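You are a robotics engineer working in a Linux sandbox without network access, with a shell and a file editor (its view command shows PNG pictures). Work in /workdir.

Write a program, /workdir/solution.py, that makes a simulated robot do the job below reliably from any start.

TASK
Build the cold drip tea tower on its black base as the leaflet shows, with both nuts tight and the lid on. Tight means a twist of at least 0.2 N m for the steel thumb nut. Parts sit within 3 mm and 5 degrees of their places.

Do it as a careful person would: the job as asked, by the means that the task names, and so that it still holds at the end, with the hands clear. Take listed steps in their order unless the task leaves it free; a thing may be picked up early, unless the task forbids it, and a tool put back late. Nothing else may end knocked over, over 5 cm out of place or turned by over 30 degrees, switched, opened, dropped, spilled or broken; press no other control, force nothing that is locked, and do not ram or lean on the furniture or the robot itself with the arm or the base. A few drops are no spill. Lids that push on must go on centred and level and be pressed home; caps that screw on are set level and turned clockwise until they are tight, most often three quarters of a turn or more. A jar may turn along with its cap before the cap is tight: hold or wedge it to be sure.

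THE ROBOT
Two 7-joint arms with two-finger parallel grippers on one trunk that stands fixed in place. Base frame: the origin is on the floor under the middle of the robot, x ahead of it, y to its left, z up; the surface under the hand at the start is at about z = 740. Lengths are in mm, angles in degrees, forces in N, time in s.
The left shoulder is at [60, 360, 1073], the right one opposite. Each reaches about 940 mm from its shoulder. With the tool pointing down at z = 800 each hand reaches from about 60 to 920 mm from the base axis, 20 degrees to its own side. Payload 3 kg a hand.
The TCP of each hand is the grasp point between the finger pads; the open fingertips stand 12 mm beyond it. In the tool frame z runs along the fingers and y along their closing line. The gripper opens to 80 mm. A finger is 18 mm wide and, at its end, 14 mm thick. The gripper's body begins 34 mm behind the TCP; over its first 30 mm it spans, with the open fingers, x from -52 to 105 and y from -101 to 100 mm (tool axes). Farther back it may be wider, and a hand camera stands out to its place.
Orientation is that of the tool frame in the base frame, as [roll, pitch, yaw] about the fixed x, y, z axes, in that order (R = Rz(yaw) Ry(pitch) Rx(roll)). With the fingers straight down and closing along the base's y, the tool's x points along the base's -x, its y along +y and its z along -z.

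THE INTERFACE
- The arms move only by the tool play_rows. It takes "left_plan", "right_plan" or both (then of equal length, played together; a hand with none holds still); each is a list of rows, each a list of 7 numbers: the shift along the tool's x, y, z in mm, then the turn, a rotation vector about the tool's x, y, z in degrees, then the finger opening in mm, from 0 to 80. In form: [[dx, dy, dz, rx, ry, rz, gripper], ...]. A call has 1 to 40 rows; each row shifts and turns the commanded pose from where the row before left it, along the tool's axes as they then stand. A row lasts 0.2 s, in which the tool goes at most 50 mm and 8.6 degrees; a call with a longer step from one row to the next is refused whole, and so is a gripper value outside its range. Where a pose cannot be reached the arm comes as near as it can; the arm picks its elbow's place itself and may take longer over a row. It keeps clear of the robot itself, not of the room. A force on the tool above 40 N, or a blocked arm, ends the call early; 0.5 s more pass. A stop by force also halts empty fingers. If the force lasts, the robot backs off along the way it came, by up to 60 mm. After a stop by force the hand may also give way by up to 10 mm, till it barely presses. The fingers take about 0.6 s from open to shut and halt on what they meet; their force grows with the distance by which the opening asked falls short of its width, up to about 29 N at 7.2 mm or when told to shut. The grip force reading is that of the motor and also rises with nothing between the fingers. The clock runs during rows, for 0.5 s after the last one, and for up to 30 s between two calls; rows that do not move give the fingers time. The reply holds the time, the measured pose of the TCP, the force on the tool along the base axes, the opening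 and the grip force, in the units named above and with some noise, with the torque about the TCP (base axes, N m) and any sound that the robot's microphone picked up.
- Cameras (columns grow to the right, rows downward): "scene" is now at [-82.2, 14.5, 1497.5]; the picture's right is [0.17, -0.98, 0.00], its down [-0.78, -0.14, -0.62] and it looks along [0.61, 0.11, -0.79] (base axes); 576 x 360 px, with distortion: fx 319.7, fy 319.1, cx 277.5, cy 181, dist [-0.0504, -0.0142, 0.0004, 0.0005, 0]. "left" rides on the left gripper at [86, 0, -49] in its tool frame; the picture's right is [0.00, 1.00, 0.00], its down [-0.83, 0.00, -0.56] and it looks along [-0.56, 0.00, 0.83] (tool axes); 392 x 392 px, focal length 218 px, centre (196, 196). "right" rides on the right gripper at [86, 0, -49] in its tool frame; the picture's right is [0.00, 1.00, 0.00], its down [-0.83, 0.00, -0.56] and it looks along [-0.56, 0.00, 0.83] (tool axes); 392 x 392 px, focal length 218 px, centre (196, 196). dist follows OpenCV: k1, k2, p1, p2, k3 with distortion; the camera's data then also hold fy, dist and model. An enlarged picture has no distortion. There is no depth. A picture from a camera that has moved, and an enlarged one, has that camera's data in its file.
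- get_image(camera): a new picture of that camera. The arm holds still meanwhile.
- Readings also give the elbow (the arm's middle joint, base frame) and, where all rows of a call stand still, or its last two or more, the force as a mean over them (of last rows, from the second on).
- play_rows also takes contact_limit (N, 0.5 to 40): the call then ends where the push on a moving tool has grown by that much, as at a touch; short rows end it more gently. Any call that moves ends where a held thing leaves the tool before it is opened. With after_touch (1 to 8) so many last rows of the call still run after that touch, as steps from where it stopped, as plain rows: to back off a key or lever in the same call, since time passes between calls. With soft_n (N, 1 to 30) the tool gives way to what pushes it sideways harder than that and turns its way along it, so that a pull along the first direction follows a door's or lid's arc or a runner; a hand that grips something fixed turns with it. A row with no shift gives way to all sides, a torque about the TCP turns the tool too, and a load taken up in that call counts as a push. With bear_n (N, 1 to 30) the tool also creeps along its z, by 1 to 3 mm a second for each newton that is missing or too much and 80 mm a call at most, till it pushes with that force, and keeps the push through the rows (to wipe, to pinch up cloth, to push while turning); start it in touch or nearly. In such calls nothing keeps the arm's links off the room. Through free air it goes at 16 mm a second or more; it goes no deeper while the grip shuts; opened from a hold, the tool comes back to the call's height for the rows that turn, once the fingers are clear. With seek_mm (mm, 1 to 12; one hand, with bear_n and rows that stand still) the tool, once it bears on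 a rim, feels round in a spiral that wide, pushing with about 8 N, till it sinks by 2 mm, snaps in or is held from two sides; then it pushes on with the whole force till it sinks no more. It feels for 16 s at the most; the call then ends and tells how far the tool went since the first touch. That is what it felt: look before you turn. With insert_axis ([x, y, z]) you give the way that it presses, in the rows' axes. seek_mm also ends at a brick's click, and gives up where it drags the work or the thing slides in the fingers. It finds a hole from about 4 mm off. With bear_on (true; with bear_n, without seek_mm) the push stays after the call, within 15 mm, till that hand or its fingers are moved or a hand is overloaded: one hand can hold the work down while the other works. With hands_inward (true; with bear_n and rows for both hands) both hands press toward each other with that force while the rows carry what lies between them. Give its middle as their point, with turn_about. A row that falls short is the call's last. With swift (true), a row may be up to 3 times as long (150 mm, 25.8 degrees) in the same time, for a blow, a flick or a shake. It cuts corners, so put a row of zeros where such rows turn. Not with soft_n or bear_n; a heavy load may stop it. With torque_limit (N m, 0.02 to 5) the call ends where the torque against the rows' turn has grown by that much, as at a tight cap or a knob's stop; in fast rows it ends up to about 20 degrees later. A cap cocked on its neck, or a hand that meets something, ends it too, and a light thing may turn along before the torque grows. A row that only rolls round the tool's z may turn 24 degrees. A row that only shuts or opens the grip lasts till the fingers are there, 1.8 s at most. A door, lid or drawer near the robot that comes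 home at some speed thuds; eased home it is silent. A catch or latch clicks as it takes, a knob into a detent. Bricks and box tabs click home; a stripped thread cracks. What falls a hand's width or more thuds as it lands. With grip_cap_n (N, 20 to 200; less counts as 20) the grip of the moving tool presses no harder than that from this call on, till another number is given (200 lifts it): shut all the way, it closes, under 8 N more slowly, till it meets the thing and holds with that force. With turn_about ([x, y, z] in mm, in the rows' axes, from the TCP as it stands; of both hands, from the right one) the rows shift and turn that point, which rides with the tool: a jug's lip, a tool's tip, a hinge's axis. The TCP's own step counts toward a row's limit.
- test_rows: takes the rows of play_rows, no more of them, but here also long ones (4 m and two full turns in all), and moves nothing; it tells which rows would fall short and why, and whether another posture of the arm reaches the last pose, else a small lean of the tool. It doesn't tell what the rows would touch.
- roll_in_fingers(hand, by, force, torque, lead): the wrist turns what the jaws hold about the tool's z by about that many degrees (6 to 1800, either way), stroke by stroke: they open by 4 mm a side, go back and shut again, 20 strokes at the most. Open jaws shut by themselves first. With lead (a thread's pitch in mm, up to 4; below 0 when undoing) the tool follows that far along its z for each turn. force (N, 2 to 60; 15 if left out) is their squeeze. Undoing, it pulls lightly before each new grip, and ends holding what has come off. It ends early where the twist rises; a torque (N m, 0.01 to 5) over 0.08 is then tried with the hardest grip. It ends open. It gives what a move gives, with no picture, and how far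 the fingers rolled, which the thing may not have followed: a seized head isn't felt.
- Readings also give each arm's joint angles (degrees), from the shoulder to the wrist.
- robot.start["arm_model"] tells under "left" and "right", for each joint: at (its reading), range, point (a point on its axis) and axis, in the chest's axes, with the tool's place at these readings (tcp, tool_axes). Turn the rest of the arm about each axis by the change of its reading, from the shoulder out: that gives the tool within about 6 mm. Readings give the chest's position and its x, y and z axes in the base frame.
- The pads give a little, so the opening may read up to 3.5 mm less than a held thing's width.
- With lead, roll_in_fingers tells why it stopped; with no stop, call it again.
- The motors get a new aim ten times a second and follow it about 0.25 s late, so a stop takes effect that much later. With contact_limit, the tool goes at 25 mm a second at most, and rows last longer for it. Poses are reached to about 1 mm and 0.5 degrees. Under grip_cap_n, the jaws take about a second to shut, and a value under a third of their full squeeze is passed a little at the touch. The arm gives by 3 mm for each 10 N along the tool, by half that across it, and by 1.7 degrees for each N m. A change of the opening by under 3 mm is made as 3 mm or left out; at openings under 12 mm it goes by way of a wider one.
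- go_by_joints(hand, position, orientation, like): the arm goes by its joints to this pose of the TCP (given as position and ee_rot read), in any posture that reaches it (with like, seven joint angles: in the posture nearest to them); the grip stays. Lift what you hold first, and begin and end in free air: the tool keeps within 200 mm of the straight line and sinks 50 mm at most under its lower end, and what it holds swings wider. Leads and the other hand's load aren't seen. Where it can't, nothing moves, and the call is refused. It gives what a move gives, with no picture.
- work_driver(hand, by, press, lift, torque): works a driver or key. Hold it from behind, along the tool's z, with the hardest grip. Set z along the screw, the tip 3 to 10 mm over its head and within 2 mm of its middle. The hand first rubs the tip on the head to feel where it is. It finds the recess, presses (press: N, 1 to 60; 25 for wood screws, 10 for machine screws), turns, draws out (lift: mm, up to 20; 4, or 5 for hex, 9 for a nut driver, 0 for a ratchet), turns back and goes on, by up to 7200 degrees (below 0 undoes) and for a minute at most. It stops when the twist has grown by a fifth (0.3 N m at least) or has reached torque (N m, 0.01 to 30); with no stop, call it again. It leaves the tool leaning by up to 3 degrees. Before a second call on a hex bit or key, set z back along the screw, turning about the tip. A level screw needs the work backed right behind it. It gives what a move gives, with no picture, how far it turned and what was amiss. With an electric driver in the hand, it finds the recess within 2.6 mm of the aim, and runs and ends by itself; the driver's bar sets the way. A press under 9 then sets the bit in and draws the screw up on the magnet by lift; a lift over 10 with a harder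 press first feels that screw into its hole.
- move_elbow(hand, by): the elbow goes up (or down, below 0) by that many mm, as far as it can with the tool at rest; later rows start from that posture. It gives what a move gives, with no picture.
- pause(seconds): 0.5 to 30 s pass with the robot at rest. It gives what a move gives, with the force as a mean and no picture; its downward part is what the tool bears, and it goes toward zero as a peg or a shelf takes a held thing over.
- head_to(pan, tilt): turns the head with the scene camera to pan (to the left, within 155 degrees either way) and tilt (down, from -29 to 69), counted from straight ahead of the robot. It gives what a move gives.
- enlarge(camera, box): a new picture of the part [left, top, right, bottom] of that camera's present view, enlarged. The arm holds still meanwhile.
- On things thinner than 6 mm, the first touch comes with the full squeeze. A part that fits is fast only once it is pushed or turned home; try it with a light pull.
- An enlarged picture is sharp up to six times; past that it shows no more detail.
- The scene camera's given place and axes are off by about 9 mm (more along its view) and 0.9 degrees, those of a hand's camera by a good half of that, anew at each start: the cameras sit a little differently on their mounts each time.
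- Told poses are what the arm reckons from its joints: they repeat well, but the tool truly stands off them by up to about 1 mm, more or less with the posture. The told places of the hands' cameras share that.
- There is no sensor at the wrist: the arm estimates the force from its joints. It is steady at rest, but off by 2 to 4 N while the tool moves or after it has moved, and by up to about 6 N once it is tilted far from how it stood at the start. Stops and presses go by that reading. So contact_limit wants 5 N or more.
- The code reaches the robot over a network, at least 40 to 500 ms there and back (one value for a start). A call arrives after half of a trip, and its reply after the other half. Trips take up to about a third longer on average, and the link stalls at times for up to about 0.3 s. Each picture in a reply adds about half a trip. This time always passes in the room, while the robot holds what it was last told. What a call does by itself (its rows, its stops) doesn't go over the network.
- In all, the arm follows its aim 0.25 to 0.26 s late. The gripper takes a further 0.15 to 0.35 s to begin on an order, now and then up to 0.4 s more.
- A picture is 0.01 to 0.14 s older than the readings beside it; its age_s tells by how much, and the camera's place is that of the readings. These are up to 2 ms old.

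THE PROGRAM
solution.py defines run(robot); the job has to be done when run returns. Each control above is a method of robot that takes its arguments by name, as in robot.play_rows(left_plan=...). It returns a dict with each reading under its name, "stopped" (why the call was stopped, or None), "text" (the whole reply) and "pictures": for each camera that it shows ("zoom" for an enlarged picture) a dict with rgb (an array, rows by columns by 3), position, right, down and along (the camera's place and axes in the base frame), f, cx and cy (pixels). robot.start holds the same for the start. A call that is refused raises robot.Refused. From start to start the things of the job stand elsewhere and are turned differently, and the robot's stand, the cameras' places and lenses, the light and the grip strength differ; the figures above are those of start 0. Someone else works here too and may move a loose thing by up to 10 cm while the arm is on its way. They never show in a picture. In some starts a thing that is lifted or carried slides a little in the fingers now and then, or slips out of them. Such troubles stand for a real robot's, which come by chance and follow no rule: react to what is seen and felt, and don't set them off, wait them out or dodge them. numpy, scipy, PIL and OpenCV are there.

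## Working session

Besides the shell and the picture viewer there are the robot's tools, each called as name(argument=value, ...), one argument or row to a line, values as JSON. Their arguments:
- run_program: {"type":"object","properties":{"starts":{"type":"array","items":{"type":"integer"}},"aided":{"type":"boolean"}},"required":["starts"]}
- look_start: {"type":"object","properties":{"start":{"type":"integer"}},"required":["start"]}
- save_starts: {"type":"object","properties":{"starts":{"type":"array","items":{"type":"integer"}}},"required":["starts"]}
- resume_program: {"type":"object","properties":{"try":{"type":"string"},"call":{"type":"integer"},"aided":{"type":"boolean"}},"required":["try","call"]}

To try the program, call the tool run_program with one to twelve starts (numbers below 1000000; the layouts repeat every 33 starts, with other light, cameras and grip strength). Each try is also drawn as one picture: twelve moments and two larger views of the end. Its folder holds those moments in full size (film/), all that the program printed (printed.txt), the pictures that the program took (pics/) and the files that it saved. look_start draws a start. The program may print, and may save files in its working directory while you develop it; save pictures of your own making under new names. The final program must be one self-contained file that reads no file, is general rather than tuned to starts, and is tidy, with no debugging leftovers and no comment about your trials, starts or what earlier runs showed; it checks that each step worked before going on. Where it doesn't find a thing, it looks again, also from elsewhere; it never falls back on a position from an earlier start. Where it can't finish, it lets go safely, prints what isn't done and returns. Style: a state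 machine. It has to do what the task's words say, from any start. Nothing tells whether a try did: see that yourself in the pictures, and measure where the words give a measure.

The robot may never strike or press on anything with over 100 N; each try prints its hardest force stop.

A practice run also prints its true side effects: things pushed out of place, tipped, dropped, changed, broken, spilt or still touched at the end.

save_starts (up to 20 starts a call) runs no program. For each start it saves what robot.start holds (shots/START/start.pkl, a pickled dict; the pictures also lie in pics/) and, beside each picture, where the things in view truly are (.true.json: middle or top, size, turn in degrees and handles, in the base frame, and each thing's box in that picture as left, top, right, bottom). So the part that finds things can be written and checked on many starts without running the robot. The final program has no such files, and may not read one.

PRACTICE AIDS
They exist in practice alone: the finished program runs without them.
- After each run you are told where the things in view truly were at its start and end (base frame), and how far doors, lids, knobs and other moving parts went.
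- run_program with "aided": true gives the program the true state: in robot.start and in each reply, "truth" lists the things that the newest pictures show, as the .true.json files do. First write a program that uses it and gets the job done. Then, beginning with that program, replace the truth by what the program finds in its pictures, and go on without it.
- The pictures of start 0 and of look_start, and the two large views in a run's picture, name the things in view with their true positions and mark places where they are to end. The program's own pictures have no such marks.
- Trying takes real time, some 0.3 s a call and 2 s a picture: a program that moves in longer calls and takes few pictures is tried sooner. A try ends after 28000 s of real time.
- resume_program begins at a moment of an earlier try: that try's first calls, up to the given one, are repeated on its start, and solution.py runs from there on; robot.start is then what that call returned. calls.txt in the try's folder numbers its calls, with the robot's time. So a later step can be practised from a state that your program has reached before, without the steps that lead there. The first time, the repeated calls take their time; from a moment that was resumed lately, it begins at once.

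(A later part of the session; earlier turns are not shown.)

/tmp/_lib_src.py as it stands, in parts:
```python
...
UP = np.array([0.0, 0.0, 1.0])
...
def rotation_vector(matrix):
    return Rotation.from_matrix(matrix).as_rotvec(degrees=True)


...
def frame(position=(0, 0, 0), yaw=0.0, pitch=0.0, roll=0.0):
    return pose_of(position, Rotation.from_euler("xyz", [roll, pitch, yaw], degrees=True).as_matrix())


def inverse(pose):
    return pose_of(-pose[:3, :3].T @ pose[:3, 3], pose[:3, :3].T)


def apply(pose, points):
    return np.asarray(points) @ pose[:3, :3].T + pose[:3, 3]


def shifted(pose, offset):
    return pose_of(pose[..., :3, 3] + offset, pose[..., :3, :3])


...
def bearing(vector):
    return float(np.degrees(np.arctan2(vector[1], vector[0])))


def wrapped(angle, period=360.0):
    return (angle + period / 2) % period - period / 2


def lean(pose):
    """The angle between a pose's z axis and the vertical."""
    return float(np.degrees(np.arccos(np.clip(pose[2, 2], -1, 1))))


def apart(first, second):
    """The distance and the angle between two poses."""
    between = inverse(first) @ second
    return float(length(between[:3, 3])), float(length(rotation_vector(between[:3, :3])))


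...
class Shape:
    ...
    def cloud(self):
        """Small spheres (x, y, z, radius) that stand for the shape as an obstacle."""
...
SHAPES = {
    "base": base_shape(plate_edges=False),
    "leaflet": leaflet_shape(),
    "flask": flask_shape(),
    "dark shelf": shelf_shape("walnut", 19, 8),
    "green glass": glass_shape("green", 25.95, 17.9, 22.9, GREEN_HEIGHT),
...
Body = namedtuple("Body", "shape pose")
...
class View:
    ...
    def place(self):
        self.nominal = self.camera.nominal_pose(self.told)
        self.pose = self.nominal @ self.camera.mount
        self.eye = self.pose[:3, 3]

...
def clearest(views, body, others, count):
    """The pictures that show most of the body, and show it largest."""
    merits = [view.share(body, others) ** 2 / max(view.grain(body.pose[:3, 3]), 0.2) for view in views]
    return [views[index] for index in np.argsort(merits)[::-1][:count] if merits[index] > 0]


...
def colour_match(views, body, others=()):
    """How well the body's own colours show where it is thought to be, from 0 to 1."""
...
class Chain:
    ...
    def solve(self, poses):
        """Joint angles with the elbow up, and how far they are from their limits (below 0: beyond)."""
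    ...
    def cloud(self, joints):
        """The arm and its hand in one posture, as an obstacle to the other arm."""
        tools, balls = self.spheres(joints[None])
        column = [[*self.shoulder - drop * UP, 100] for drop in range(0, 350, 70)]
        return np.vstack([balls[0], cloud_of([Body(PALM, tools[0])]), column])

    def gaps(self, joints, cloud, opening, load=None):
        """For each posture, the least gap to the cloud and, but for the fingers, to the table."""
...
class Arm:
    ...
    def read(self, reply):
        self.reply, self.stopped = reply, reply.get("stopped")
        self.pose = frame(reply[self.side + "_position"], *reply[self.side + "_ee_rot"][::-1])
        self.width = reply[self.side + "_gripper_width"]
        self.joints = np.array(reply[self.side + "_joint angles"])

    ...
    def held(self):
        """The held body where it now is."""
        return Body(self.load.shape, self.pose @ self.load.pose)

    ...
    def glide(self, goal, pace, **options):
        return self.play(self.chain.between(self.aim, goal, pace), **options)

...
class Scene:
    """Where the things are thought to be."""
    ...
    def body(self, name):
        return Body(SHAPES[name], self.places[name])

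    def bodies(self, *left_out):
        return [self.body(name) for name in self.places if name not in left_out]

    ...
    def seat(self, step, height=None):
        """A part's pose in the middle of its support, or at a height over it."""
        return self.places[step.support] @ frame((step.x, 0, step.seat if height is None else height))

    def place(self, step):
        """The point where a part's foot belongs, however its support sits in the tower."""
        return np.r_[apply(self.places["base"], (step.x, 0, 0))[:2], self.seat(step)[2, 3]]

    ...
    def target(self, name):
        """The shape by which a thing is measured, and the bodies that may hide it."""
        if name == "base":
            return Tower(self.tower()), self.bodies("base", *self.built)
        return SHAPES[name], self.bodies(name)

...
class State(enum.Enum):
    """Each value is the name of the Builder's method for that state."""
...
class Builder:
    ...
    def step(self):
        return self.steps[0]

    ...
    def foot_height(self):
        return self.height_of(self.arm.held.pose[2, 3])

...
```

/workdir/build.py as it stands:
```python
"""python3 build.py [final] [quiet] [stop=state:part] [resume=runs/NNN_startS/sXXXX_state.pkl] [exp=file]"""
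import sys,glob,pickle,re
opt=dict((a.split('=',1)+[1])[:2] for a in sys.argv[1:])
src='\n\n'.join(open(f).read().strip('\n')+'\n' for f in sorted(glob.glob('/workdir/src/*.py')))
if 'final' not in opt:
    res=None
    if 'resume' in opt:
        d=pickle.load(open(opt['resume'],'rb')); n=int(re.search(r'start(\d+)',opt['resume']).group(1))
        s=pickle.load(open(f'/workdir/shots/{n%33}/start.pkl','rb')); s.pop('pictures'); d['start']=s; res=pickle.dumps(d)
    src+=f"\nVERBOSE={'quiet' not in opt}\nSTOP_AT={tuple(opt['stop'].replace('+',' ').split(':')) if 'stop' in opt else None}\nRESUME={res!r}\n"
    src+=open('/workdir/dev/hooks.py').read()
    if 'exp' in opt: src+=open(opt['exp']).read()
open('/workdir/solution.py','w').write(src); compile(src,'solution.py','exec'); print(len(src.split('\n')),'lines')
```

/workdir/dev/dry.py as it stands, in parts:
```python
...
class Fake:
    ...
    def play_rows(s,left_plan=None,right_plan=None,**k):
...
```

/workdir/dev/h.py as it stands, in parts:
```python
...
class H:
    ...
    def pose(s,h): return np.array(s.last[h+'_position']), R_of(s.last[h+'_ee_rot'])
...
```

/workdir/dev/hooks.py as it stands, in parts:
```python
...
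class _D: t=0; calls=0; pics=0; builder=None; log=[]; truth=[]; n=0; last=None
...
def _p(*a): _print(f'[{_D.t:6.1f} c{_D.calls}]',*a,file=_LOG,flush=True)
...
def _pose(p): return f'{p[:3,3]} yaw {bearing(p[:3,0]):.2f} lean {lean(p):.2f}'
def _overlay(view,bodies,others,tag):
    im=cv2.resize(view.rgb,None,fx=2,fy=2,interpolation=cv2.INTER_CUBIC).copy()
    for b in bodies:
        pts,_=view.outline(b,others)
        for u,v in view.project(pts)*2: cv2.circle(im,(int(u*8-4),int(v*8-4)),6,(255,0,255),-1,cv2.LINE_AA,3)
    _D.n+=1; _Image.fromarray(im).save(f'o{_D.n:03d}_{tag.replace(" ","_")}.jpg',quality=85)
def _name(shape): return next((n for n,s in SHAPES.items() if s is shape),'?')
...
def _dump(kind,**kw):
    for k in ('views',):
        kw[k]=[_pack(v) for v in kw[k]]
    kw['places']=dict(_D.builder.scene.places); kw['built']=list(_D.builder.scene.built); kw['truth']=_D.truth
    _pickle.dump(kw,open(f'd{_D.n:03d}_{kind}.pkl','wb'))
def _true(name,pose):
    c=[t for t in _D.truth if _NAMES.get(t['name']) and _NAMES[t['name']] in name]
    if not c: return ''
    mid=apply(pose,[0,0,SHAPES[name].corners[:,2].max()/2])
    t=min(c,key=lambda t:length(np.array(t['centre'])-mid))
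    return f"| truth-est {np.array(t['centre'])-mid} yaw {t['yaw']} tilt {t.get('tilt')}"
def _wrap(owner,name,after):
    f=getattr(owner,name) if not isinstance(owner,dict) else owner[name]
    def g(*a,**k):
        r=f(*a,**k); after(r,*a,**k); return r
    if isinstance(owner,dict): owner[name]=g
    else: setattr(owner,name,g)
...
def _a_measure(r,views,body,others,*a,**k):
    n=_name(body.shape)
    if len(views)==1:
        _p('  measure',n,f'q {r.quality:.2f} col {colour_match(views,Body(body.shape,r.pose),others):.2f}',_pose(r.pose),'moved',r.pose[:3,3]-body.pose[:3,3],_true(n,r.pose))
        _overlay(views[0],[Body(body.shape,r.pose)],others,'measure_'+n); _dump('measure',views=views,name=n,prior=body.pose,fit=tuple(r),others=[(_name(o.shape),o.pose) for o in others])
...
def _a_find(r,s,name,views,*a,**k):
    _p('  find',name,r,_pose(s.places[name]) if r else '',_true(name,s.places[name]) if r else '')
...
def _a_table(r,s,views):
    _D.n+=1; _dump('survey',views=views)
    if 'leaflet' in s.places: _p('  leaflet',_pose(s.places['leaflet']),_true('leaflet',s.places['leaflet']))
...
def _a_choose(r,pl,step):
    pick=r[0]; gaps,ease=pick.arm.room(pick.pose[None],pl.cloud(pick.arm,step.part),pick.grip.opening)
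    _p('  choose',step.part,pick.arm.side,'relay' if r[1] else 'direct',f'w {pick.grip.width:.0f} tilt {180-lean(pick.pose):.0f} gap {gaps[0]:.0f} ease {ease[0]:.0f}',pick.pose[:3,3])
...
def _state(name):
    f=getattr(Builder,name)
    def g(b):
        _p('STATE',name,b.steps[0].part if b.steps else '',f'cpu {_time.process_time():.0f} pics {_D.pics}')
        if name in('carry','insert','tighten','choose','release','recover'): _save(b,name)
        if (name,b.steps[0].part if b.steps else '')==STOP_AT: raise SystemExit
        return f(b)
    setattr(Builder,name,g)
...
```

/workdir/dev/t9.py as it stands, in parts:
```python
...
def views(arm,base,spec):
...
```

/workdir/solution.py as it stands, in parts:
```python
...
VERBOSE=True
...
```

```bash
cd /workdir && cat dev/hooks.py dev/dry.py dev/lg.sh dev/lib.py dev/t11.py
```

```text
# ============================ development hooks (not part of the final program) ================
import pickle as _pickle, time as _time, traceback as _tb, os as _os
from PIL import Image as _Image
np.set_printoptions(precision=2, suppress=True, linewidth=220)
_NAMES={'tea tower base':'base','amber tea flask':'flask','green leaf glass':'green glass','blue water glass':'blue glass','dark lower shelf':'dark shelf','pale upper shelf':'pale shelf','leaf sieve':'sieve','wooden tower lid':'lid','steel thumb nut':'nut','tea tower leaflet':'leaflet'}
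class _D: t=0; calls=0; pics=0; builder=None; log=[]; truth=[]; n=0; last=None
_LOG=open('log.txt','w'); _print=print
def _p(*a): _print(f'[{_D.t:6.1f} c{_D.calls}]',*a,file=_LOG,flush=True)
def print(*a):
    _p('PRINT',*a)
    if 'in place.' not in str(a[0]): _print(*a)
class _Robot:
    def __init__(s,r): s._r=r; s.start=r.start; s.Refused=r.Refused
    def __getattr__(s,k):
        f=getattr(s._r,k)
        def g(**kw):
            try: res=f(**kw)
            except s._r.Refused as e:
                _p('REFUSED',k,e); raise
            _D.calls+=1; _D.t=res.get('t',_D.t)
            if k in('get_image','enlarge'):
                _D.pics+=1
                if 'truth' in res: _D.truth=res['truth']
                return res
            _D.last=res
            side=kw.get('hand') or ('left' if 'left_plan' in kw else 'right')
            extra=[l for l in res['text'].split('\n') if l and not l.startswith(('stopped','t:','left_','right_','chest','head','left joints','right joints','truth'))]
            if k!='head_to' and (VERBOSE or extra or res['stopped']):
                rows=kw.get(side+'_plan')
                _p('   ',k if not rows else f'rows{len(rows)}',side[0],res[side+'_position'],res[side+'_ee_rot'],'F',res[side+'_wrist_force'],'M',res[side+'_moment'],'w',res[side+'_gripper_width'],'j',[int(round(j)) for j in res[side+'_joint angles']],(res['stopped'] or '').replace('the force on the tool changed by as much as was asked','TOUCH').split('; the commanded')[0],[e for e in extra if e not in _D.log] or '')
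                _D.log=[e for e in extra if 'so far' in e]
            return res
        return g
def _pose(p): return f'{p[:3,3]} yaw {bearing(p[:3,0]):.2f} lean {lean(p):.2f}'
def _overlay(view,bodies,others,tag):
    im=cv2.resize(view.rgb,None,fx=2,fy=2,interpolation=cv2.INTER_CUBIC).copy()
    for b in bodies:
        pts,_=view.outline(b,others)
        for u,v in view.project(pts)*2: cv2.circle(im,(int(u*8-4),int(v*8-4)),6,(255,0,255),-1,cv2.LINE_AA,3)
    _D.n+=1; _Image.fromarray(im).save(f'o{_D.n:03d}_{tag.replace(" ","_")}.jpg',quality=85)
def _name(shape): return next((n for n,s in SHAPES.items() if s is shape),'?')
def _pack(v): return dict(rgb=v.rgb,told=v.told,focal=v.focal,centre=v.centre,nominal=v.nominal,mount=v.camera.mount,tints=list(v.camera.tints),tool=getattr(v,'tool',None),width=getattr(v,'width',80))
def _dump(kind,**kw):
    for k in ('views',):
        kw[k]=[_pack(v) for v in kw[k]]
    kw['places']=dict(_D.builder.scene.places); kw['built']=list(_D.builder.scene.built); kw['truth']=_D.truth
    _pickle.dump(kw,open(f'd{_D.n:03d}_{kind}.pkl','wb'))
def _true(name,pose):
    c=[t for t in _D.truth if _NAMES.get(t['name']) and _NAMES[t['name']] in name]
    if not c: return ''
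    mid=apply(pose,[0,0,SHAPES[name].corners[:,2].max()/2])
    t=min(c,key=lambda t:length(np.array(t['centre'])-mid))
    return f"| truth-est {np.array(t['centre'])-mid} yaw {t['yaw']} tilt {t.get('tilt')}"
def _wrap(owner,name,after):
    f=getattr(owner,name) if not isinstance(owner,dict) else owner[name]
    def g(*a,**k):
        r=f(*a,**k); after(r,*a,**k); return r
    if isinstance(owner,dict): owner[name]=g
    else: setattr(owner,name,g)
_G=globals()
def _a_look(r,arm,*a,**k): r.width=arm.width
_wrap(Arm,'look',_a_look)
def _a_held(r,view,load):
    n=_name(load.shape); d=r.pose@inverse(load.pose)
    _p('  held',n,f'q {r.quality:.2f} foot {r.pose[:3,3]} moved {r.pose[:3,3]-load.pose[:3,3]} turn {rotation_vector(d[:3,:3])}',_true(n,view.tool@r.pose))
    _overlay(view,[Body(load.shape,view.tool@r.pose)],[],'held_'+n); _dump('held',views=[view],name=n,prior=load.pose,fit=tuple(r))
_wrap(_G,'measure_held',_a_held)
def _a_measure(r,views,body,others,*a,**k):
    n=_name(body.shape)
    if len(views)==1:
        _p('  measure',n,f'q {r.quality:.2f} col {colour_match(views,Body(body.shape,r.pose),others):.2f}',_pose(r.pose),'moved',r.pose[:3,3]-body.pose[:3,3],_true(n,r.pose))
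        _overlay(views[0],[Body(body.shape,r.pose)],others,'measure_'+n); _dump('measure',views=views,name=n,prior=body.pose,fit=tuple(r),others=[(_name(o.shape),o.pose) for o in others])
_wrap(_G,'measure',_a_measure)
_adjust=Scene.adjust
def _adj(s,name,views,held):
    old=s.places[name]; _adjust(s,name,views,held); new=s.places[name]
    _p('  adjust',name,_pose(new),'moved',new[:3,3]-old[:3,3]); _overlay(views[0],[s.body(name)],s.bodies(name)+held,'adjust_'+name)
Scene.adjust=_adj
def _a_find(r,s,name,views,*a,**k):
    _p('  find',name,r,_pose(s.places[name]) if r else '',_true(name,s.places[name]) if r else '')
_wrap(Scene,'find',_a_find)
def _a_table(r,s,views):
    _D.n+=1; _dump('survey',views=views)
    if 'leaflet' in s.places: _p('  leaflet',_pose(s.places['leaflet']),_true('leaflet',s.places['leaflet']))
_wrap(Scene,'find_table',_a_table)
def _a_cal(r,camera,sightings,base): _p('  calibrate',len(sightings),_pose(r[0]),f'miss {r[1]:.2f}',camera.mount[:3,3],rotation_vector(camera.mount[:3,:3]))
_wrap(_G,'calibrate',_a_cal)
def _a_sight(r,view,*a):
    if r[0].quality<0.75: _p('  sight_base q',round(r[0].quality,2)); _overlay(view,[Body(SHAPES['base'],r[0].pose)],[],'sight')
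_wrap(_G,'sight_base',_a_sight)
def _a_choose(r,pl,step):
    pick=r[0]; gaps,ease=pick.arm.room(pick.pose[None],pl.cloud(pick.arm,step.part),pick.grip.opening)
    _p('  choose',step.part,pick.arm.side,'relay' if r[1] else 'direct',f'w {pick.grip.width:.0f} tilt {180-lean(pick.pose):.0f} gap {gaps[0]:.0f} ease {ease[0]:.0f}',pick.pose[:3,3])
_wrap(Planner,'choose',_a_choose)
def _a_sink(r,b): _p('  sink',r,f'foot {b.foot_height():.1f} entry {b.step.entry} seat {b.step.seat}', 'off',(inverse(b.scene.seat(b.step))@b.arm.pose@b.arm.load.pose)[:2,3],'F',b.arm.reply[b.arm.side+'_wrist_force'])
_wrap(Builder,'sink',_a_sink)
def _state(name):
    f=getattr(Builder,name)
    def g(b):
        _p('STATE',name,b.steps[0].part if b.steps else '',f'cpu {_time.process_time():.0f} pics {_D.pics}')
        if name in('carry','insert','tighten','choose','release','recover'): _save(b,name)
        if (name,b.steps[0].part if b.steps else '')==STOP_AT: raise SystemExit
        return f(b)
    setattr(Builder,name,g)
def _save(b,state):
    d=dict(state=state,places=b.scene.places,built=b.scene.built,table=b.scene.table,steps=[tuple(s) for s in b.steps],relay=b.relay,spin=b.spin,arm=b.arm and b.arm.side,
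      pick=b.pick and (tuple(b.pick.grip),b.pick.pose),
      arms=[dict(aim=a.aim,opening=a.opening,load=a.load and (_name(a.load.shape),a.load.pose),load_width=a.load_width,mount=a.camera.mount,offsets=a.camera.offsets,tints=a.camera.tints) for a in b.arms])
    _pickle.dump(d,open(f's{_D.calls:04d}_{state}.pkl','wb'))
def _restore(b,d):
    b.scene.places,b.scene.built,b.scene.table=d['places'],d['built'],d['table']
    b.steps=[s for s in STEPS if s.part in [t[0] for t in d['steps']]]; b.relay=d['relay']; b.spin=d['spin']
    for a,e in zip(b.arms,d['arms']):
        a.aim,a.opening,a.load_width=e['aim'],e['opening'],e['load_width']; a.load=e['load'] and Body(SHAPES[e['load'][0]],e['load'][1])
        a.camera.mount,a.camera.offsets,a.camera.tints=e['mount'],e['offsets'],e['tints']
        if a.side==d['arm']: b.arm=a
    if d['pick']: b.pick=Pick(b.arm,Grip(*d['pick'][0]),d['pick'][1],0)
    return State(d['state'])
for _s in State:
    if _s is not State.DONE: _state(_s.value)
def run(robot):
    r=_Robot(robot)
    if RESUME:
        d=_pickle.loads(RESUME); st=dict(d['start']); st.update({k:v for k,v in robot.start.items() if k!='arm_model'})
        if 'left_position' not in robot.start: st.update(r.pause(seconds=0.5))
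        r.start=st
    b=_D.builder=Builder(r)
    try:
        if RESUME:
            first=_restore(b,d); b.park=lambda: first
        if 'experiment' in _G: experiment(b)
        else: b.run()
    except SystemExit: pass
    except Exception: _tb.print_exc(file=__import__('sys').stdout)
    _p('END',f'cpu {_time.process_time():.0f} pics {_D.pics}'); _print(_D.log)
"""dry.py all | fallen N [part] : kinematic dry run, vision replaced by the truth"""
exec(open('/workdir/dev/lib.py').read())
import io,contextlib
class Refused(Exception): pass
class Fake:
    Refused=Refused
    def __init__(s,start):
        s.start=start; s.r={k:v for k,v in start.items() if k not in('pictures',)}; s.calls=0; s.notes=[]; s.swings=0
        s.pose={a:frame(start[a+'_position'],*start[a+'_ee_rot'][::-1]) for a in('left','right')}
    def reply(s,side,joints,stopped=None):
        p=s.pose[side]; s.calls+=1
        s.r[side+'_position']=p[:3,3].copy(); s.r[side+'_ee_rot']=Rotation.from_matrix(p[:3,:3]).as_euler('xyz',degrees=True)
        s.r[side+'_joint angles']=joints; s.r['stopped']=stopped
        return dict(s.r)
    def arm(s,side): return s.b.arms[side=='right']
    def play_rows(s,left_plan=None,right_plan=None,**k):
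        side='left' if left_plan else 'right'; rows=left_plan or right_plan; arm=s.arm(side); ps=[]
        for r in rows:
            if length(np.array(r[:3]))>50 or length(np.array(r[3:6]))>8.6: raise Refused(str(r))
            s.pose[side]=s.pose[side]@motion(np.array(r[:6])); ps.append(s.pose[side])
        j,e=arm.chain.solve(np.array(ps))
        if e.min()<-3: s.notes.append(f'{s.state}:{s.b.steps[0].part} ease {e.min():.0f}')
        w=rows[-1][6]; pk=s.b.pick
        if pk and pk.arm is arm and (arm.load or s.state=='grasp') : w=max(w,pk.grip.width-1.5)
        s.r[side+'_gripper_width']=w
        if s.b.steps and 'base' in s.b.scene.places:
            st=s.b.step; g=arm.chain.gaps(j[::3],s.b.planner.cloud_at_seat(arm,st) if st.rim and st.support in s.b.scene.places else s.b.planner.cloud(arm,st.part),w).min()
            if g<1.5: s.notes.append(f'{s.state}:{st.part} gap {g:.1f}')
        return s.reply(side,j[-1])
    def go_by_joints(s,hand,position,orientation,like):
        s.pose[hand]=frame(position,*orientation[::-1]); s.swings+=1; return s.reply(hand,np.array(like))
    def roll_in_fingers(s,hand,**k):
        s.r[hand+'_gripper_width']=37; return s.reply(hand,s.r[hand+'_joint angles'],'torque asked for')
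Arm.look=lambda *a,**k:None
for n in('locate','confirm','adjust','find_in_tower'): setattr(Scene,n,lambda *a,**k:True)
Scene.find_in_tower=lambda s,st,v:st.part in s.places
Scene.review=lambda *a:[]; Scene.inspect=lambda *a:None
Builder.measure_load=lambda b,v:b.arm.held
def _cal(b):
    for arm in b.arms:
        vs=b.planner.views_of_base(arm)
        if len(vs)<5: b.robot.notes.append(f'{arm.side} {len(vs)} views')
        for p in vs: b.travel(arm,p)
    return State.SURVEY
def _survey(b):
    if len(b.scene.places)>1: return State.FINISH
    for x,y,z,yaw,tilt in VIEWPOINTS:
        for arm in b.arms[::-1]: b.travel(arm,tool_pose((x,y*arm.outwards,z),-yaw*arm.outwards,tilt))
        b.scene.places=dict(b.T)
    return State.CHOOSE
def _base(b): b.scene.places['base']=b.T['base']; return State.CALIBRATE
Builder.calibrate=_cal; Builder.survey=_survey; Builder.find_base=_base
for st in State:
    if st is not State.DONE:
        def w(name):
            f=getattr(Builder,name)
            def g(b):
                b.robot.state=name; r=f(b)
                if name=='approach': b.robot.picks.append(f"{b.step.part.replace(' glass','').replace(' shelf','')[:6]}:{b.arm.side[0]}{'' if b.direct else '*'}{b.pick.grip.width:.0f}/{180-lean(b.pick.pose):.0f}/L{lean(b.scene.places[b.step.part]):.0f}")
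                return r
            setattr(Builder,name,g)
        w(st.value)
RouteGap=[]
_route=Arm.route
def make(i):
    s,T=shot(i); r=Fake(s); b=r.b=Builder(r); b.T=T; r.picks=[]
    b.scene.table=cv2.convexHull(np.float32([[200,-400],[1100,-400],[1100,440],[200,440]]))
    return r,b,T
def go(r,b,tag):
    t=time.time(); o=io.StringIO()
    with contextlib.redirect_stdout(o): b.run()
    print(tag,f'{time.time()-t:.0f}s c{r.calls} sw{r.swings}',' '.join(p for p in r.picks if '*' in p or 'pale' in p or sys.argv[1]!='all'),sorted(set(r.notes)) or '',o.getvalue().replace('The tower is built.','').replace('\n',' | ')[:260],flush=True)
if sys.argv[1]=='all':
    for i in (range(33) if len(sys.argv)<3 else eval(sys.argv[2])):
        r,b,T=make(i); go(r,b,i)
elif sys.argv[1]=='fallen':
    for seed in eval(sys.argv[2]):
        rng=np.random.default_rng(seed); i=seed%33; r,b,T=make(i)
        k=rng.choice([0,2,3,5,7,8]) if len(sys.argv)<4 else [s.part for s in STEPS].index(sys.argv[3]); st=STEPS[k]; sh=SHAPES[st.part]
        b.scene.places=dict(T)
        for s in STEPS[:k]: b.scene.places[s.part]=b.scene.seat(s); b.scene.built.append(s.part)
        b.steps=[st]
        while True:
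            ang=rng.choice(sh.leans[1:]); p=frame(T[st.part][:3,3]+[*rng.normal(size=2)*30,0],rng.uniform(0,360))@sh.resting(ang)
            if min(o.shape.distance(apply(inverse(o.pose),apply(p,sh.corners))).min() for o in b.scene.bodies(st.part))>3: break
        b.scene.places[st.part]=p
        def park(b=b):
            for a in b.arms: b.robot.go_by_joints(a.side,a.home[:3,3],[180,0,180],a.chain.solve(a.home[None])[0][0]); a.read(dict(b.robot.r)); a.aim=a.pose
            return State.CHOOSE
        b.park=park
        go(r,b,f'{seed} r{min(length((p[:3,3]-a.chain.shoulder)[:2]) for a in b.arms):.0f}')
#!/bin/bash
# lg.sh run_dir [from-pattern] [n]: compact log
sed -e 's/; the commanded pose now.*//' -e 's/stopped in row \([0-9]*\) ([a-z]* hand): the force on the tool changed by as much as was asked/TOUCH@\1/' $(ls $1/log.txt 2>/dev/null || echo $1/printed.txt) | cut -c1-${W:-210}
import pickle,json,time,sys,glob,os
_src=''.join(open(f).read()+'\n' for f in sorted(glob.glob('/workdir/src/*.py')))
open('/tmp/_lib_src.py','w').write(_src)
exec(compile(_src,'/tmp/_lib_src.py','exec'))
np.set_printoptions(precision=2,suppress=True,linewidth=200)
NAMES={'tea tower base':'base','amber tea flask':'flask','green leaf glass':'green glass','blue water glass':'blue glass','dark lower shelf':'dark shelf','pale upper shelf':'pale shelf','leaf sieve':'sieve','wooden tower lid':'lid','steel thumb nut':'first nut','tea tower leaflet':'leaflet'}
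def truth_of(things):
    T={}
    for t in things:
        n=NAMES.get(t['name'])
        if n is None: continue
        if n in T: n='second nut'
        T[n]=frame([*t['centre'][:2],t['centre'][2]-t['size'][2]/2],t['yaw'])
    return T
def shot(i):
    s=pickle.load(open(f'/workdir/shots/{i%33}/start.pkl','rb'))
    return s,truth_of(json.load(open(f'/workdir/shots/{i%33}/pics/000_scene.true.json'))['things'])
def overlay(view, bodies, others=(), scale=2, colours=((255,0,255),(0,255,255),(255,255,0),(255,0,0))):
    im=cv2.resize(view.rgb,None,fx=scale,fy=scale,interpolation=cv2.INTER_CUBIC).copy()
    for k,b in enumerate(bodies):
        pts,_=view.outline(b,[o for o in list(others)+list(bodies) if o is not b])
        for u,v in view.project(pts)*scale:
            cv2.circle(im,(int(u*8-4),int(v*8-4)),6,colours[k%len(colours)],-1,cv2.LINE_AA,3)
    return im
def sheet(images,out,cols=3,size=520):
    from PIL import Image
    rows=(len(images)+cols-1)//cols
    W=Image.new('RGB',(cols*size,rows*size))
    for k,im in enumerate(images):
        im=Image.fromarray(im); s=size/max(im.size); im=im.resize((int(im.width*s),int(im.height*s)),Image.LANCZOS)
        W.paste(im,((k%cols)*size,(k//cols)*size))
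    W.save(out)
def topview(places,extra=(),title=''):
    im=np.full((700,700,3),255,np.uint8)
    def px(p): return np.stack([350-(p[...,1]-50)*0.7,700-(p[...,0]-100)*0.7],-1)
    for n,p in places.items():
        for h in SHAPES[n].hulls:
            cv2.polylines(im,[cv2.convexHull(px(apply(p,h)).astype(np.int32))],True,(0,0,0),1)
        cv2.putText(im,n,tuple(px(p[:3,3]).astype(int).tolist()),0,0.45,(200,0,0),1)
    for b in extra:
        for h in b.shape.hulls:
            cv2.polylines(im,[cv2.convexHull(px(apply(b.pose,h)).astype(np.int32))],True,(0,0,255),1)
    for y in (360,-360): cv2.circle(im,tuple(px(np.array([60,y])).astype(int).tolist()),int(800*0.7),(0,160,0),1)
    cv2.putText(im,title,(5,20),0,0.7,(0,0,0),2)
    return im
def unpack(d):
    cam=Camera(); cam.mount=d['mount']; cam.tints=list(d['tints'])
    t=d['told']; v=View(dict(rgb=d['rgb'],right=t[:3,0],down=t[:3,1],along=t[:3,2],position=t[:3,3],f=d['focal'][0],cx=d['centre'][0],cy=d['centre'][1]),cam)
    v.nominal=d['nominal']; v.pose=v.nominal@cam.mount; v.eye=v.pose[:3,3]; v.tool=d['tool']
    v.riders=[Body(s,inverse(CAMERA_MOUNT)) for s in (HOUSING,finger_shape(round(d['width'])))]
    return v
def load(f):
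    d=pickle.load(open(f,'rb')); d['views']=[unpack(v) for v in d['views']]; return d
exec(open('/workdir/dev/lib.py').read())
for r in sorted(glob.glob(sys.argv[1])):
    fs=sorted(glob.glob(r+'/d*_measure.pkl'))
    if not fs: continue
    d=pickle.load(open(fs[-1],'rb'))
    T={}
    for t in d['truth']:
        n=NAMES.get(t['name'])
        if n in T: n='second nut'
        if n: T[n]=t
    if 'base' not in T: continue
    B=frame([*T['base']['centre'][:2],740],T['base']['yaw'])
    print(r,' | '.join(f"{n[:7]} {apply(inverse(B),t['centre'])[0]:.1f},{apply(inverse(B),t['centre'])[1]:.1f},{t['centre'][2]:.0f}" for n,t in T.items() if n not in('base','leaflet') and length(apply(inverse(B),t['centre'])[:2])<70))
## Measured geometry (mm, z from part foot; table z=740 in all starts)
base: plate 180x120x24; ring ro34 ri29 top z=32(31.5); posts at +-64: r9 to z104, r7 to z196, r4 to 224 (thread 210-222, tip flat r3)
dark shelf 164x58x14 centre hole r19, post holes r8; pale: centre r16, post holes r4.75; nut 12-gon R13 z4..16, collar r8, hole r4.25
blue: spigot r15 z0..~22, body r29/26 to 92; green: spigot r18 z0..~23, body r26/23 to 76; flask r28 to z46, cone to r18 at 60, neck to 66 (inner 15)
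sieve disc r22 z0..4, stem r3, knob r7 z40..58 (top flat r5); lid plug r25 z0..7, disc r29.5 z7..11, knob r9 to 32 (flat r7)
Hand cam mount error up to 10mm/1deg -> self-calibrate on base (dev/ba.py prototype; residual ~0.2mm). Picture's told pose differs from tool reading*nominal mount by a
 per-hand const base-frame offset (~1mm, 0.15deg); tool reading is the truer one. enlarge: cx continuous coords (pixel centre +0.5). get_image/enlarge return no readings.
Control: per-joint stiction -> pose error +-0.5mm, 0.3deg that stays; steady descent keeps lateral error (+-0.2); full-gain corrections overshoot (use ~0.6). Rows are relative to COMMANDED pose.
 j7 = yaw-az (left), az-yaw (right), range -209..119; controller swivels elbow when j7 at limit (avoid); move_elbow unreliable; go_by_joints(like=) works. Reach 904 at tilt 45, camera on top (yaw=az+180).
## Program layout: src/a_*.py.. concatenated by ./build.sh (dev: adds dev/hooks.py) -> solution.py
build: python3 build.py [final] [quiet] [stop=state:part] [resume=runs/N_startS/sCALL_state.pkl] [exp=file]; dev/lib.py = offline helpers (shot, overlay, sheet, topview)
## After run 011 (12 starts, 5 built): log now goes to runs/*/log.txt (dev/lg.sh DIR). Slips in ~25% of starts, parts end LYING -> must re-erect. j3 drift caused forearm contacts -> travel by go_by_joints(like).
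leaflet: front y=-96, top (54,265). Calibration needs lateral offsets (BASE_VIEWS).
```

```bash
cd /workdir && cp dev/hooks.py dev/hooks_v1.py && python3 - <<'EOF'
s=open('dev/hooks.py').read()
s=s.replace("""    if 'in place.' not in str(a[0]): _print(*a)""","""    _print(*a)""")
s=s.replace("""def _name(shape): return next((n for n,s in SHAPES.items() if s is shape),'?')""","""def _name(shape): return next((n for n,s in SHAPES.items() if s is shape),'base' if isinstance(shape,Tower) else '?')""")
a=s.index("def _a_measure(r,views")
b=s.index("def _a_find(r,s,name")
s=s[:a]+'''_accept=Scene.accept
def _acc(s,name,views,fits,held=()):
    old=s.places.get(name); shape,others=s.target(name); before=dict(s.places)
    r=_accept(s,name,views,fits,held)
    if not fits: _p('  accept',name,'no fits'); return r
    best=max(fits,key=lambda f:f.quality); pose=s.places[name] if r and name not in s.built else best.pose
    caller=__import__('sys')._getframe(1).f_code.co_name
    if caller!='confirm' or name==(_D.builder.steps[0].part if _D.builder.steps else '') or name=='base' or not r or apart(old,pose)[0]>2:
        _p('  accept',caller,name,r,'q',np.array(sorted([f.quality for f in fits])[::-1][:4]),f'col {colour_match(views,Body(shape,best.pose),[*others,*held]):.2f}',_pose(pose),'moved',pose[:3,3]-old[:3,3] if old is not None else '',_true(name,pose))
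        v=(clearest(views,Body(shape,pose),others,1) or views)[0]
        _overlay(v,[Body(shape,pose)],[*others,*held],caller+'_'+name)
        if len(views)==1: _dump('measure',views=views,name=name,prior=old,fit=tuple(best),before=before,held=[(_name(o.shape),o.pose) for o in held])
    return r
Scene.accept=_acc
_adjust=Scene.adjust
def _adj(s,name,views,held):
    old=s.places[name]; r=_adjust(s,name,views,held); new=s.places[name]
    _p('  adjust',name,r,_pose(new),'moved',new[:3,3]-old[:3,3],_true(name,new)); _overlay(views[0],[s.body(name)],s.bodies(name)+held,'adjust_'+name)
    return r
Scene.adjust=_adj
'''+s[s.index("def _a_table(r,s,views)"):]
a=s.index("def _a_choose(r,pl,step)")
b=s.index("def _state(name)")
s=s[:a]+'''def _a_choose(r,pl,step):
    pick=r[0]; j,ease=pick.arm.chain.solve(pick.pose[None]); gaps=pick.arm.chain.gaps(j,pl.cloud(pick.arm,step.part),pick.grip.opening)
    _p('  choose',step.part,pick.arm.side,'direct' if r[1] else 'RELAY',f'w {pick.grip.width:.0f} tilt {180-lean(pick.pose):.0f} gap {gaps[0]:.0f} ease {ease[0]:.0f}',pick.pose[:3,3],f'part lean {lean(pl.scene.places[step.part]):.0f}')
_wrap(Planner,'choose',_a_choose)
def _where(b):
    if not b.arm.load or b.step.support not in b.scene.places: return ''
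    rel=inverse(b.scene.seat(b.step))@b.arm.held.pose
    return f"foot {b.foot_height():.1f} (entry {b.step.entry} seat {b.step.seat}) off {rel[:2,3]} lean {lean(rel):.1f} yaw {wrapped(bearing(rel[:3,0]),180):.1f}"
def _a_steer(r,arm,goal,point=(0,0,0),*a,**k): _p('  steer err',apply(goal,point)-apply(arm.pose,point),rotation_vector(goal[:3,:3]@arm.pose[:3,:3].T))
_wrap(Arm,'steer',_a_steer)
def _a_lower(r,arm,*a,**k): _p('  lower','TOUCH' if r else 'free',_where(_D.builder) if _D.state in('align','insert','settle') else '')
_wrap(Arm,'lower',_a_lower)
def _a_feel(r,arm): _p('  FEEL_IN',_where(_D.builder),arm.stopped)
_wrap(Arm,'feel_in',_a_feel)
def _a_intower(r,s,step,views):
    if r:
        p=s.places[step.part]; _p('  in tower',step.part,'off place',p[:3,3]-s.place(step),f'lean {lean(p):.1f}')
_wrap(Scene,'find_in_tower',_a_intower)
def _a_route(r,arm,goal,cloud,floor): _p('  route',arm.side,len(r),'top',round(max(p[2,3] for p,_ in r)))
if VERBOSE: _wrap(Arm,'route',_a_route)
_rng=np.random.default_rng()
def _drop(b):
    "practice: lets the part slip, as the robot's own troubles do"
    arm=b.arm; key=b.step.part.split()[0]
    if key in DROP and arm.load:
        DROP.remove(key); tilt=_rng.uniform(-DROP_TILT,DROP_TILT)
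        arm.glide(shifted(arm.aim@frame(pitch=tilt),_rng.uniform(0,60)*UP),30)
        _p('  INJECTED DROP',key,f'tilt {tilt:.0f}')
        w=arm.opening; row=lambda o:[0,0,0,0,0,0,o]
        b.robot.play_rows(**{arm.side+'_plan':[row(min(80,w+30))]*3}); b.robot.play_rows(**{arm.side+'_plan':[row(w)]*3})
def _a_lift(r,b):
    if r in(State.CARRY,State.SET_DOWN): _drop(b)
_wrap(Builder,'lift',_a_lift)
'''+s[b:]
s=s.replace("""        _p('STATE',name,""","""        _D.state=name; _p('STATE',name,""")
s=s.replace("class _D: t=0;","class _D: state=''; t=0;")
s=s.replace("relay=b.relay,spin=b.spin,","direct=b.direct,tight=b.tight,count=dict(b.count),disturbed=b.scene.disturbed,")
s=s.replace("pick=b.pick and (tuple(b.pick.grip),b.pick.pose),","pick=b.pick and (tuple(b.pick.grip),b.pick.pose,b.pick.lift),")
s=s.replace("load_width=a.load_width,","")
s=s.replace("b.relay=d['relay']; b.spin=d['spin']","b.direct,b.tight,b.count,b.scene.disturbed=d['direct'],d['tight'],Counter(d['count']),d['disturbed']")
s=s.replace("a.aim,a.opening,a.load_width=e['aim'],e['opening'],e['load_width'];","a.aim,a.opening=e['aim'],e['opening'];")
s=s.replace("d['pick'][1],0)","d['pick'][1],d['pick'][2],0)")
s=s.replace("""_p('END',f'cpu {_time.process_time():.0f} pics {_D.pics}'); _print(_D.log)""","""_p('END',f'cpu {_time.process_time():.0f} pics {_D.pics}'); _print(f'calls {_D.calls} pics {_D.pics} t {_D.t:.0f} cpu {_time.process_time():.0f}')""")
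s=s.replace("if name in('carry','insert','tighten','choose','release','recover')","if name in('carry','insert','tighten','choose','release','recover','survey','grasp','set_down','check')")
open('dev/hooks.py','w').write(s)
b=open('build.py').read()
b=b.replace("""    src+=open('/workdir/dev/hooks.py').read()""","""    src+=f"DROP={opt['drop'].split(',') if 'drop' in opt else []}\\nDROP_TILT={opt.get('tilt',20)}\\n"
    src+=open('/workdir/dev/hooks.py').read()""")
open('build.py','w').write(b)
EOF
python3 build.py && export OMP_NUM_THREADS=1 && (python3 dev/dry.py all "[17,29]" & python3 dev/dry.py fallen "range(4)" sieve; wait)
```

```text
2266 lines
0 r323 1s c2 sw2   choose, sieve: neither hand can get at the part | Not done; these are not in the tower: sieve. | 
1 r380 7s c45 sw18 sieve:r*14/38/L106 sieve:r14/0/L0   | 
17 13s c334 sw180 flask:r*56/30/L0 pale:r58/0/L0   | 
2 r320 8s c53 sw24 sieve:r*14/38/L106 sieve:l14/0/L0   | 
29 3s c154 sw119   choose, green glass: neither hand can get at the part | Not done; these are not in the tower: green glass, sieve, pale shelf, first nut, second nut, blue glass, lid. | 
3 r353 11s c64 sw25 sieve:l*14/15/L106 sieve:l*14/38/L106 sieve:l14/0/L0   | 
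```

run_program(
  starts=[33,34],
  aided=true,
)

```text
start 33: the program ran to its end; ended at 645 s after 342 calls; force stops 0; side effects: none; picture: runs/014_start33/film.png
truly, at the start (base frame, mm): tea tower base middle [459.0, 181.0, 852.0], turned 8.0 degrees; amber tea flask middle [665.0, 319.0, 773.0], turned 128.0 degrees; green leaf glass middle [815.0, 232.0, 778.0], turned 8.0 degrees; blue water glass middle [275.0, 245.0, 786.0], turned -36.0 degrees; dark lower shelf middle [627.0, 156.0, 747.0], turned 96.0 degrees; pale upper shelf middle [800.0, -11.0, 747.0], turned -167.0 degrees; leaf sieve middle [295.0, 127.0, 769.0], turned -129.0 degrees; wooden tower lid middle [513.0, -10.0, 756.0], turned 109.0 degrees; steel thumb nut middle [717.0, 172.0, 748.0], turned -129.0 degrees; steel thumb nut middle [432.0, 52.0, 748.0], turned 73.0 degrees; tea tower leaflet middle [681.0, 489.0, 873.0], turned 3.0 degrees
truly, at the end (base frame, mm): tea tower base middle [459.0, 181.0, 852.0], turned 8.0 degrees; amber tea flask middle [459.0, 181.0, 797.0], turned -74.0 degrees; green leaf glass middle [459.0, 181.0, 874.0], turned 16.0 degrees; blue water glass middle [275.0, 245.0, 786.0], turned -36.0 degrees; dark lower shelf middle [460.0, 181.0, 851.0], turned -172.0 degrees; pale upper shelf middle [800.0, -11.0, 747.0], turned -167.0 degrees; leaf sieve middle [229.0, 164.0, 753.0], turned -118.0 degrees; wooden tower lid middle [513.0, -10.0, 756.0], turned 109.0 degrees; steel thumb nut middle [717.0, 172.0, 748.0], turned -129.0 degrees; steel thumb nut middle [432.0, 52.0, 748.0], turned 73.0 degrees
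lift, sieve: the part has left the fingers
choose, sieve: neither hand can get at the part
choose, sieve: neither hand can get at the part
choose, sieve: neither hand can get at the part
choose, sieve: neither hand can get at the part
choose, sieve: neither hand can get at the part
choose, sieve: neither hand can get at the part
choose, sieve: neither hand can get at the part
Not done; these are not in the tower: sieve, pale shelf, first nut, second nut, blue glass, lid.
calls 342 pics 109 t 645 cpu 81

start 34: the program ran to its end; ended at 1243 s after 593 calls; force stops 0; side effects: none; picture: runs/014_start34/film.png
truly, at the start (base frame, mm): tea tower base middle [550.0, 49.0, 852.0], turned -3.0 degrees; amber tea flask middle [794.0, 163.0, 773.0], turned -74.0 degrees; green leaf glass middle [926.0, 177.0, 778.0], turned -168.0 degrees; blue water glass middle [393.0, 46.0, 786.0], turned -19.0 degrees; dark lower shelf middle [693.0, 81.0, 747.0], turned 89.0 degrees; pale upper shelf middle [798.0, 1.0, 747.0], turned 102.0 degrees; leaf sieve middle [401.0, -183.0, 769.0], turned -70.0 degrees; wooden tower lid middle [461.0, 170.0, 756.0], turned 129.0 degrees; steel thumb nut middle [585.0, 180.0, 748.0], turned 160.0 degrees; steel thumb nut middle [721.0, -62.0, 748.0], turned -105.0 degrees; tea tower leaflet middle [756.0, 346.0, 873.0], turned 5.0 degrees
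truly, at the end (base frame, mm): tea tower base middle [549.0, 50.0, 852.0], turned -3.0 degrees; amber tea flask middle [549.0, 50.0, 797.0], turned 93.0 degrees; green leaf glass middle [549.0, 50.0, 874.0], turned -52.0 degrees; blue water glass middle [393.0, 46.0, 786.0], turned -19.0 degrees; dark lower shelf middle [549.0, 50.0, 851.0], turned -3.0 degrees; pale upper shelf middle [549.0, 49.0, 943.0], turned 177.0 degrees; leaf sieve middle [548.0, 50.0, 892.0], turned -37.0 degrees; wooden tower lid middle [461.0, 170.0, 756.0], turned 129.0 degrees; steel thumb nut middle [485.0, 53.0, 958.0], turned -8.0 degrees; steel thumb nut middle [819.0, -127.0, 751.0], turned -25.0 degrees
set_down, dark shelf: the part has left the fingers
set_down, pale shelf: the left arm was stopped (out of reach)
set_down, pale shelf: the left arm was stopped (out of reach)
set_down, pale shelf: the left arm was stopped (out of reach)
carry, pale shelf: the part has left the fingers
lift, second nut: the part has left the fingers
choose, second nut: neither hand can get at the part
choose, second nut: neither hand can get at the part
choose, second nut: neither hand can get at the part
choose, second nut: neither hand can get at the part
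choose, second nut: neither hand can get at the part
choose, second nut: neither hand can get at the part
choose, second nut: neither hand can get at the part
Not done; these are not in the tower: second nut, blue glass, lid.
calls 589 pics 185 t 1243 cpu 113
```

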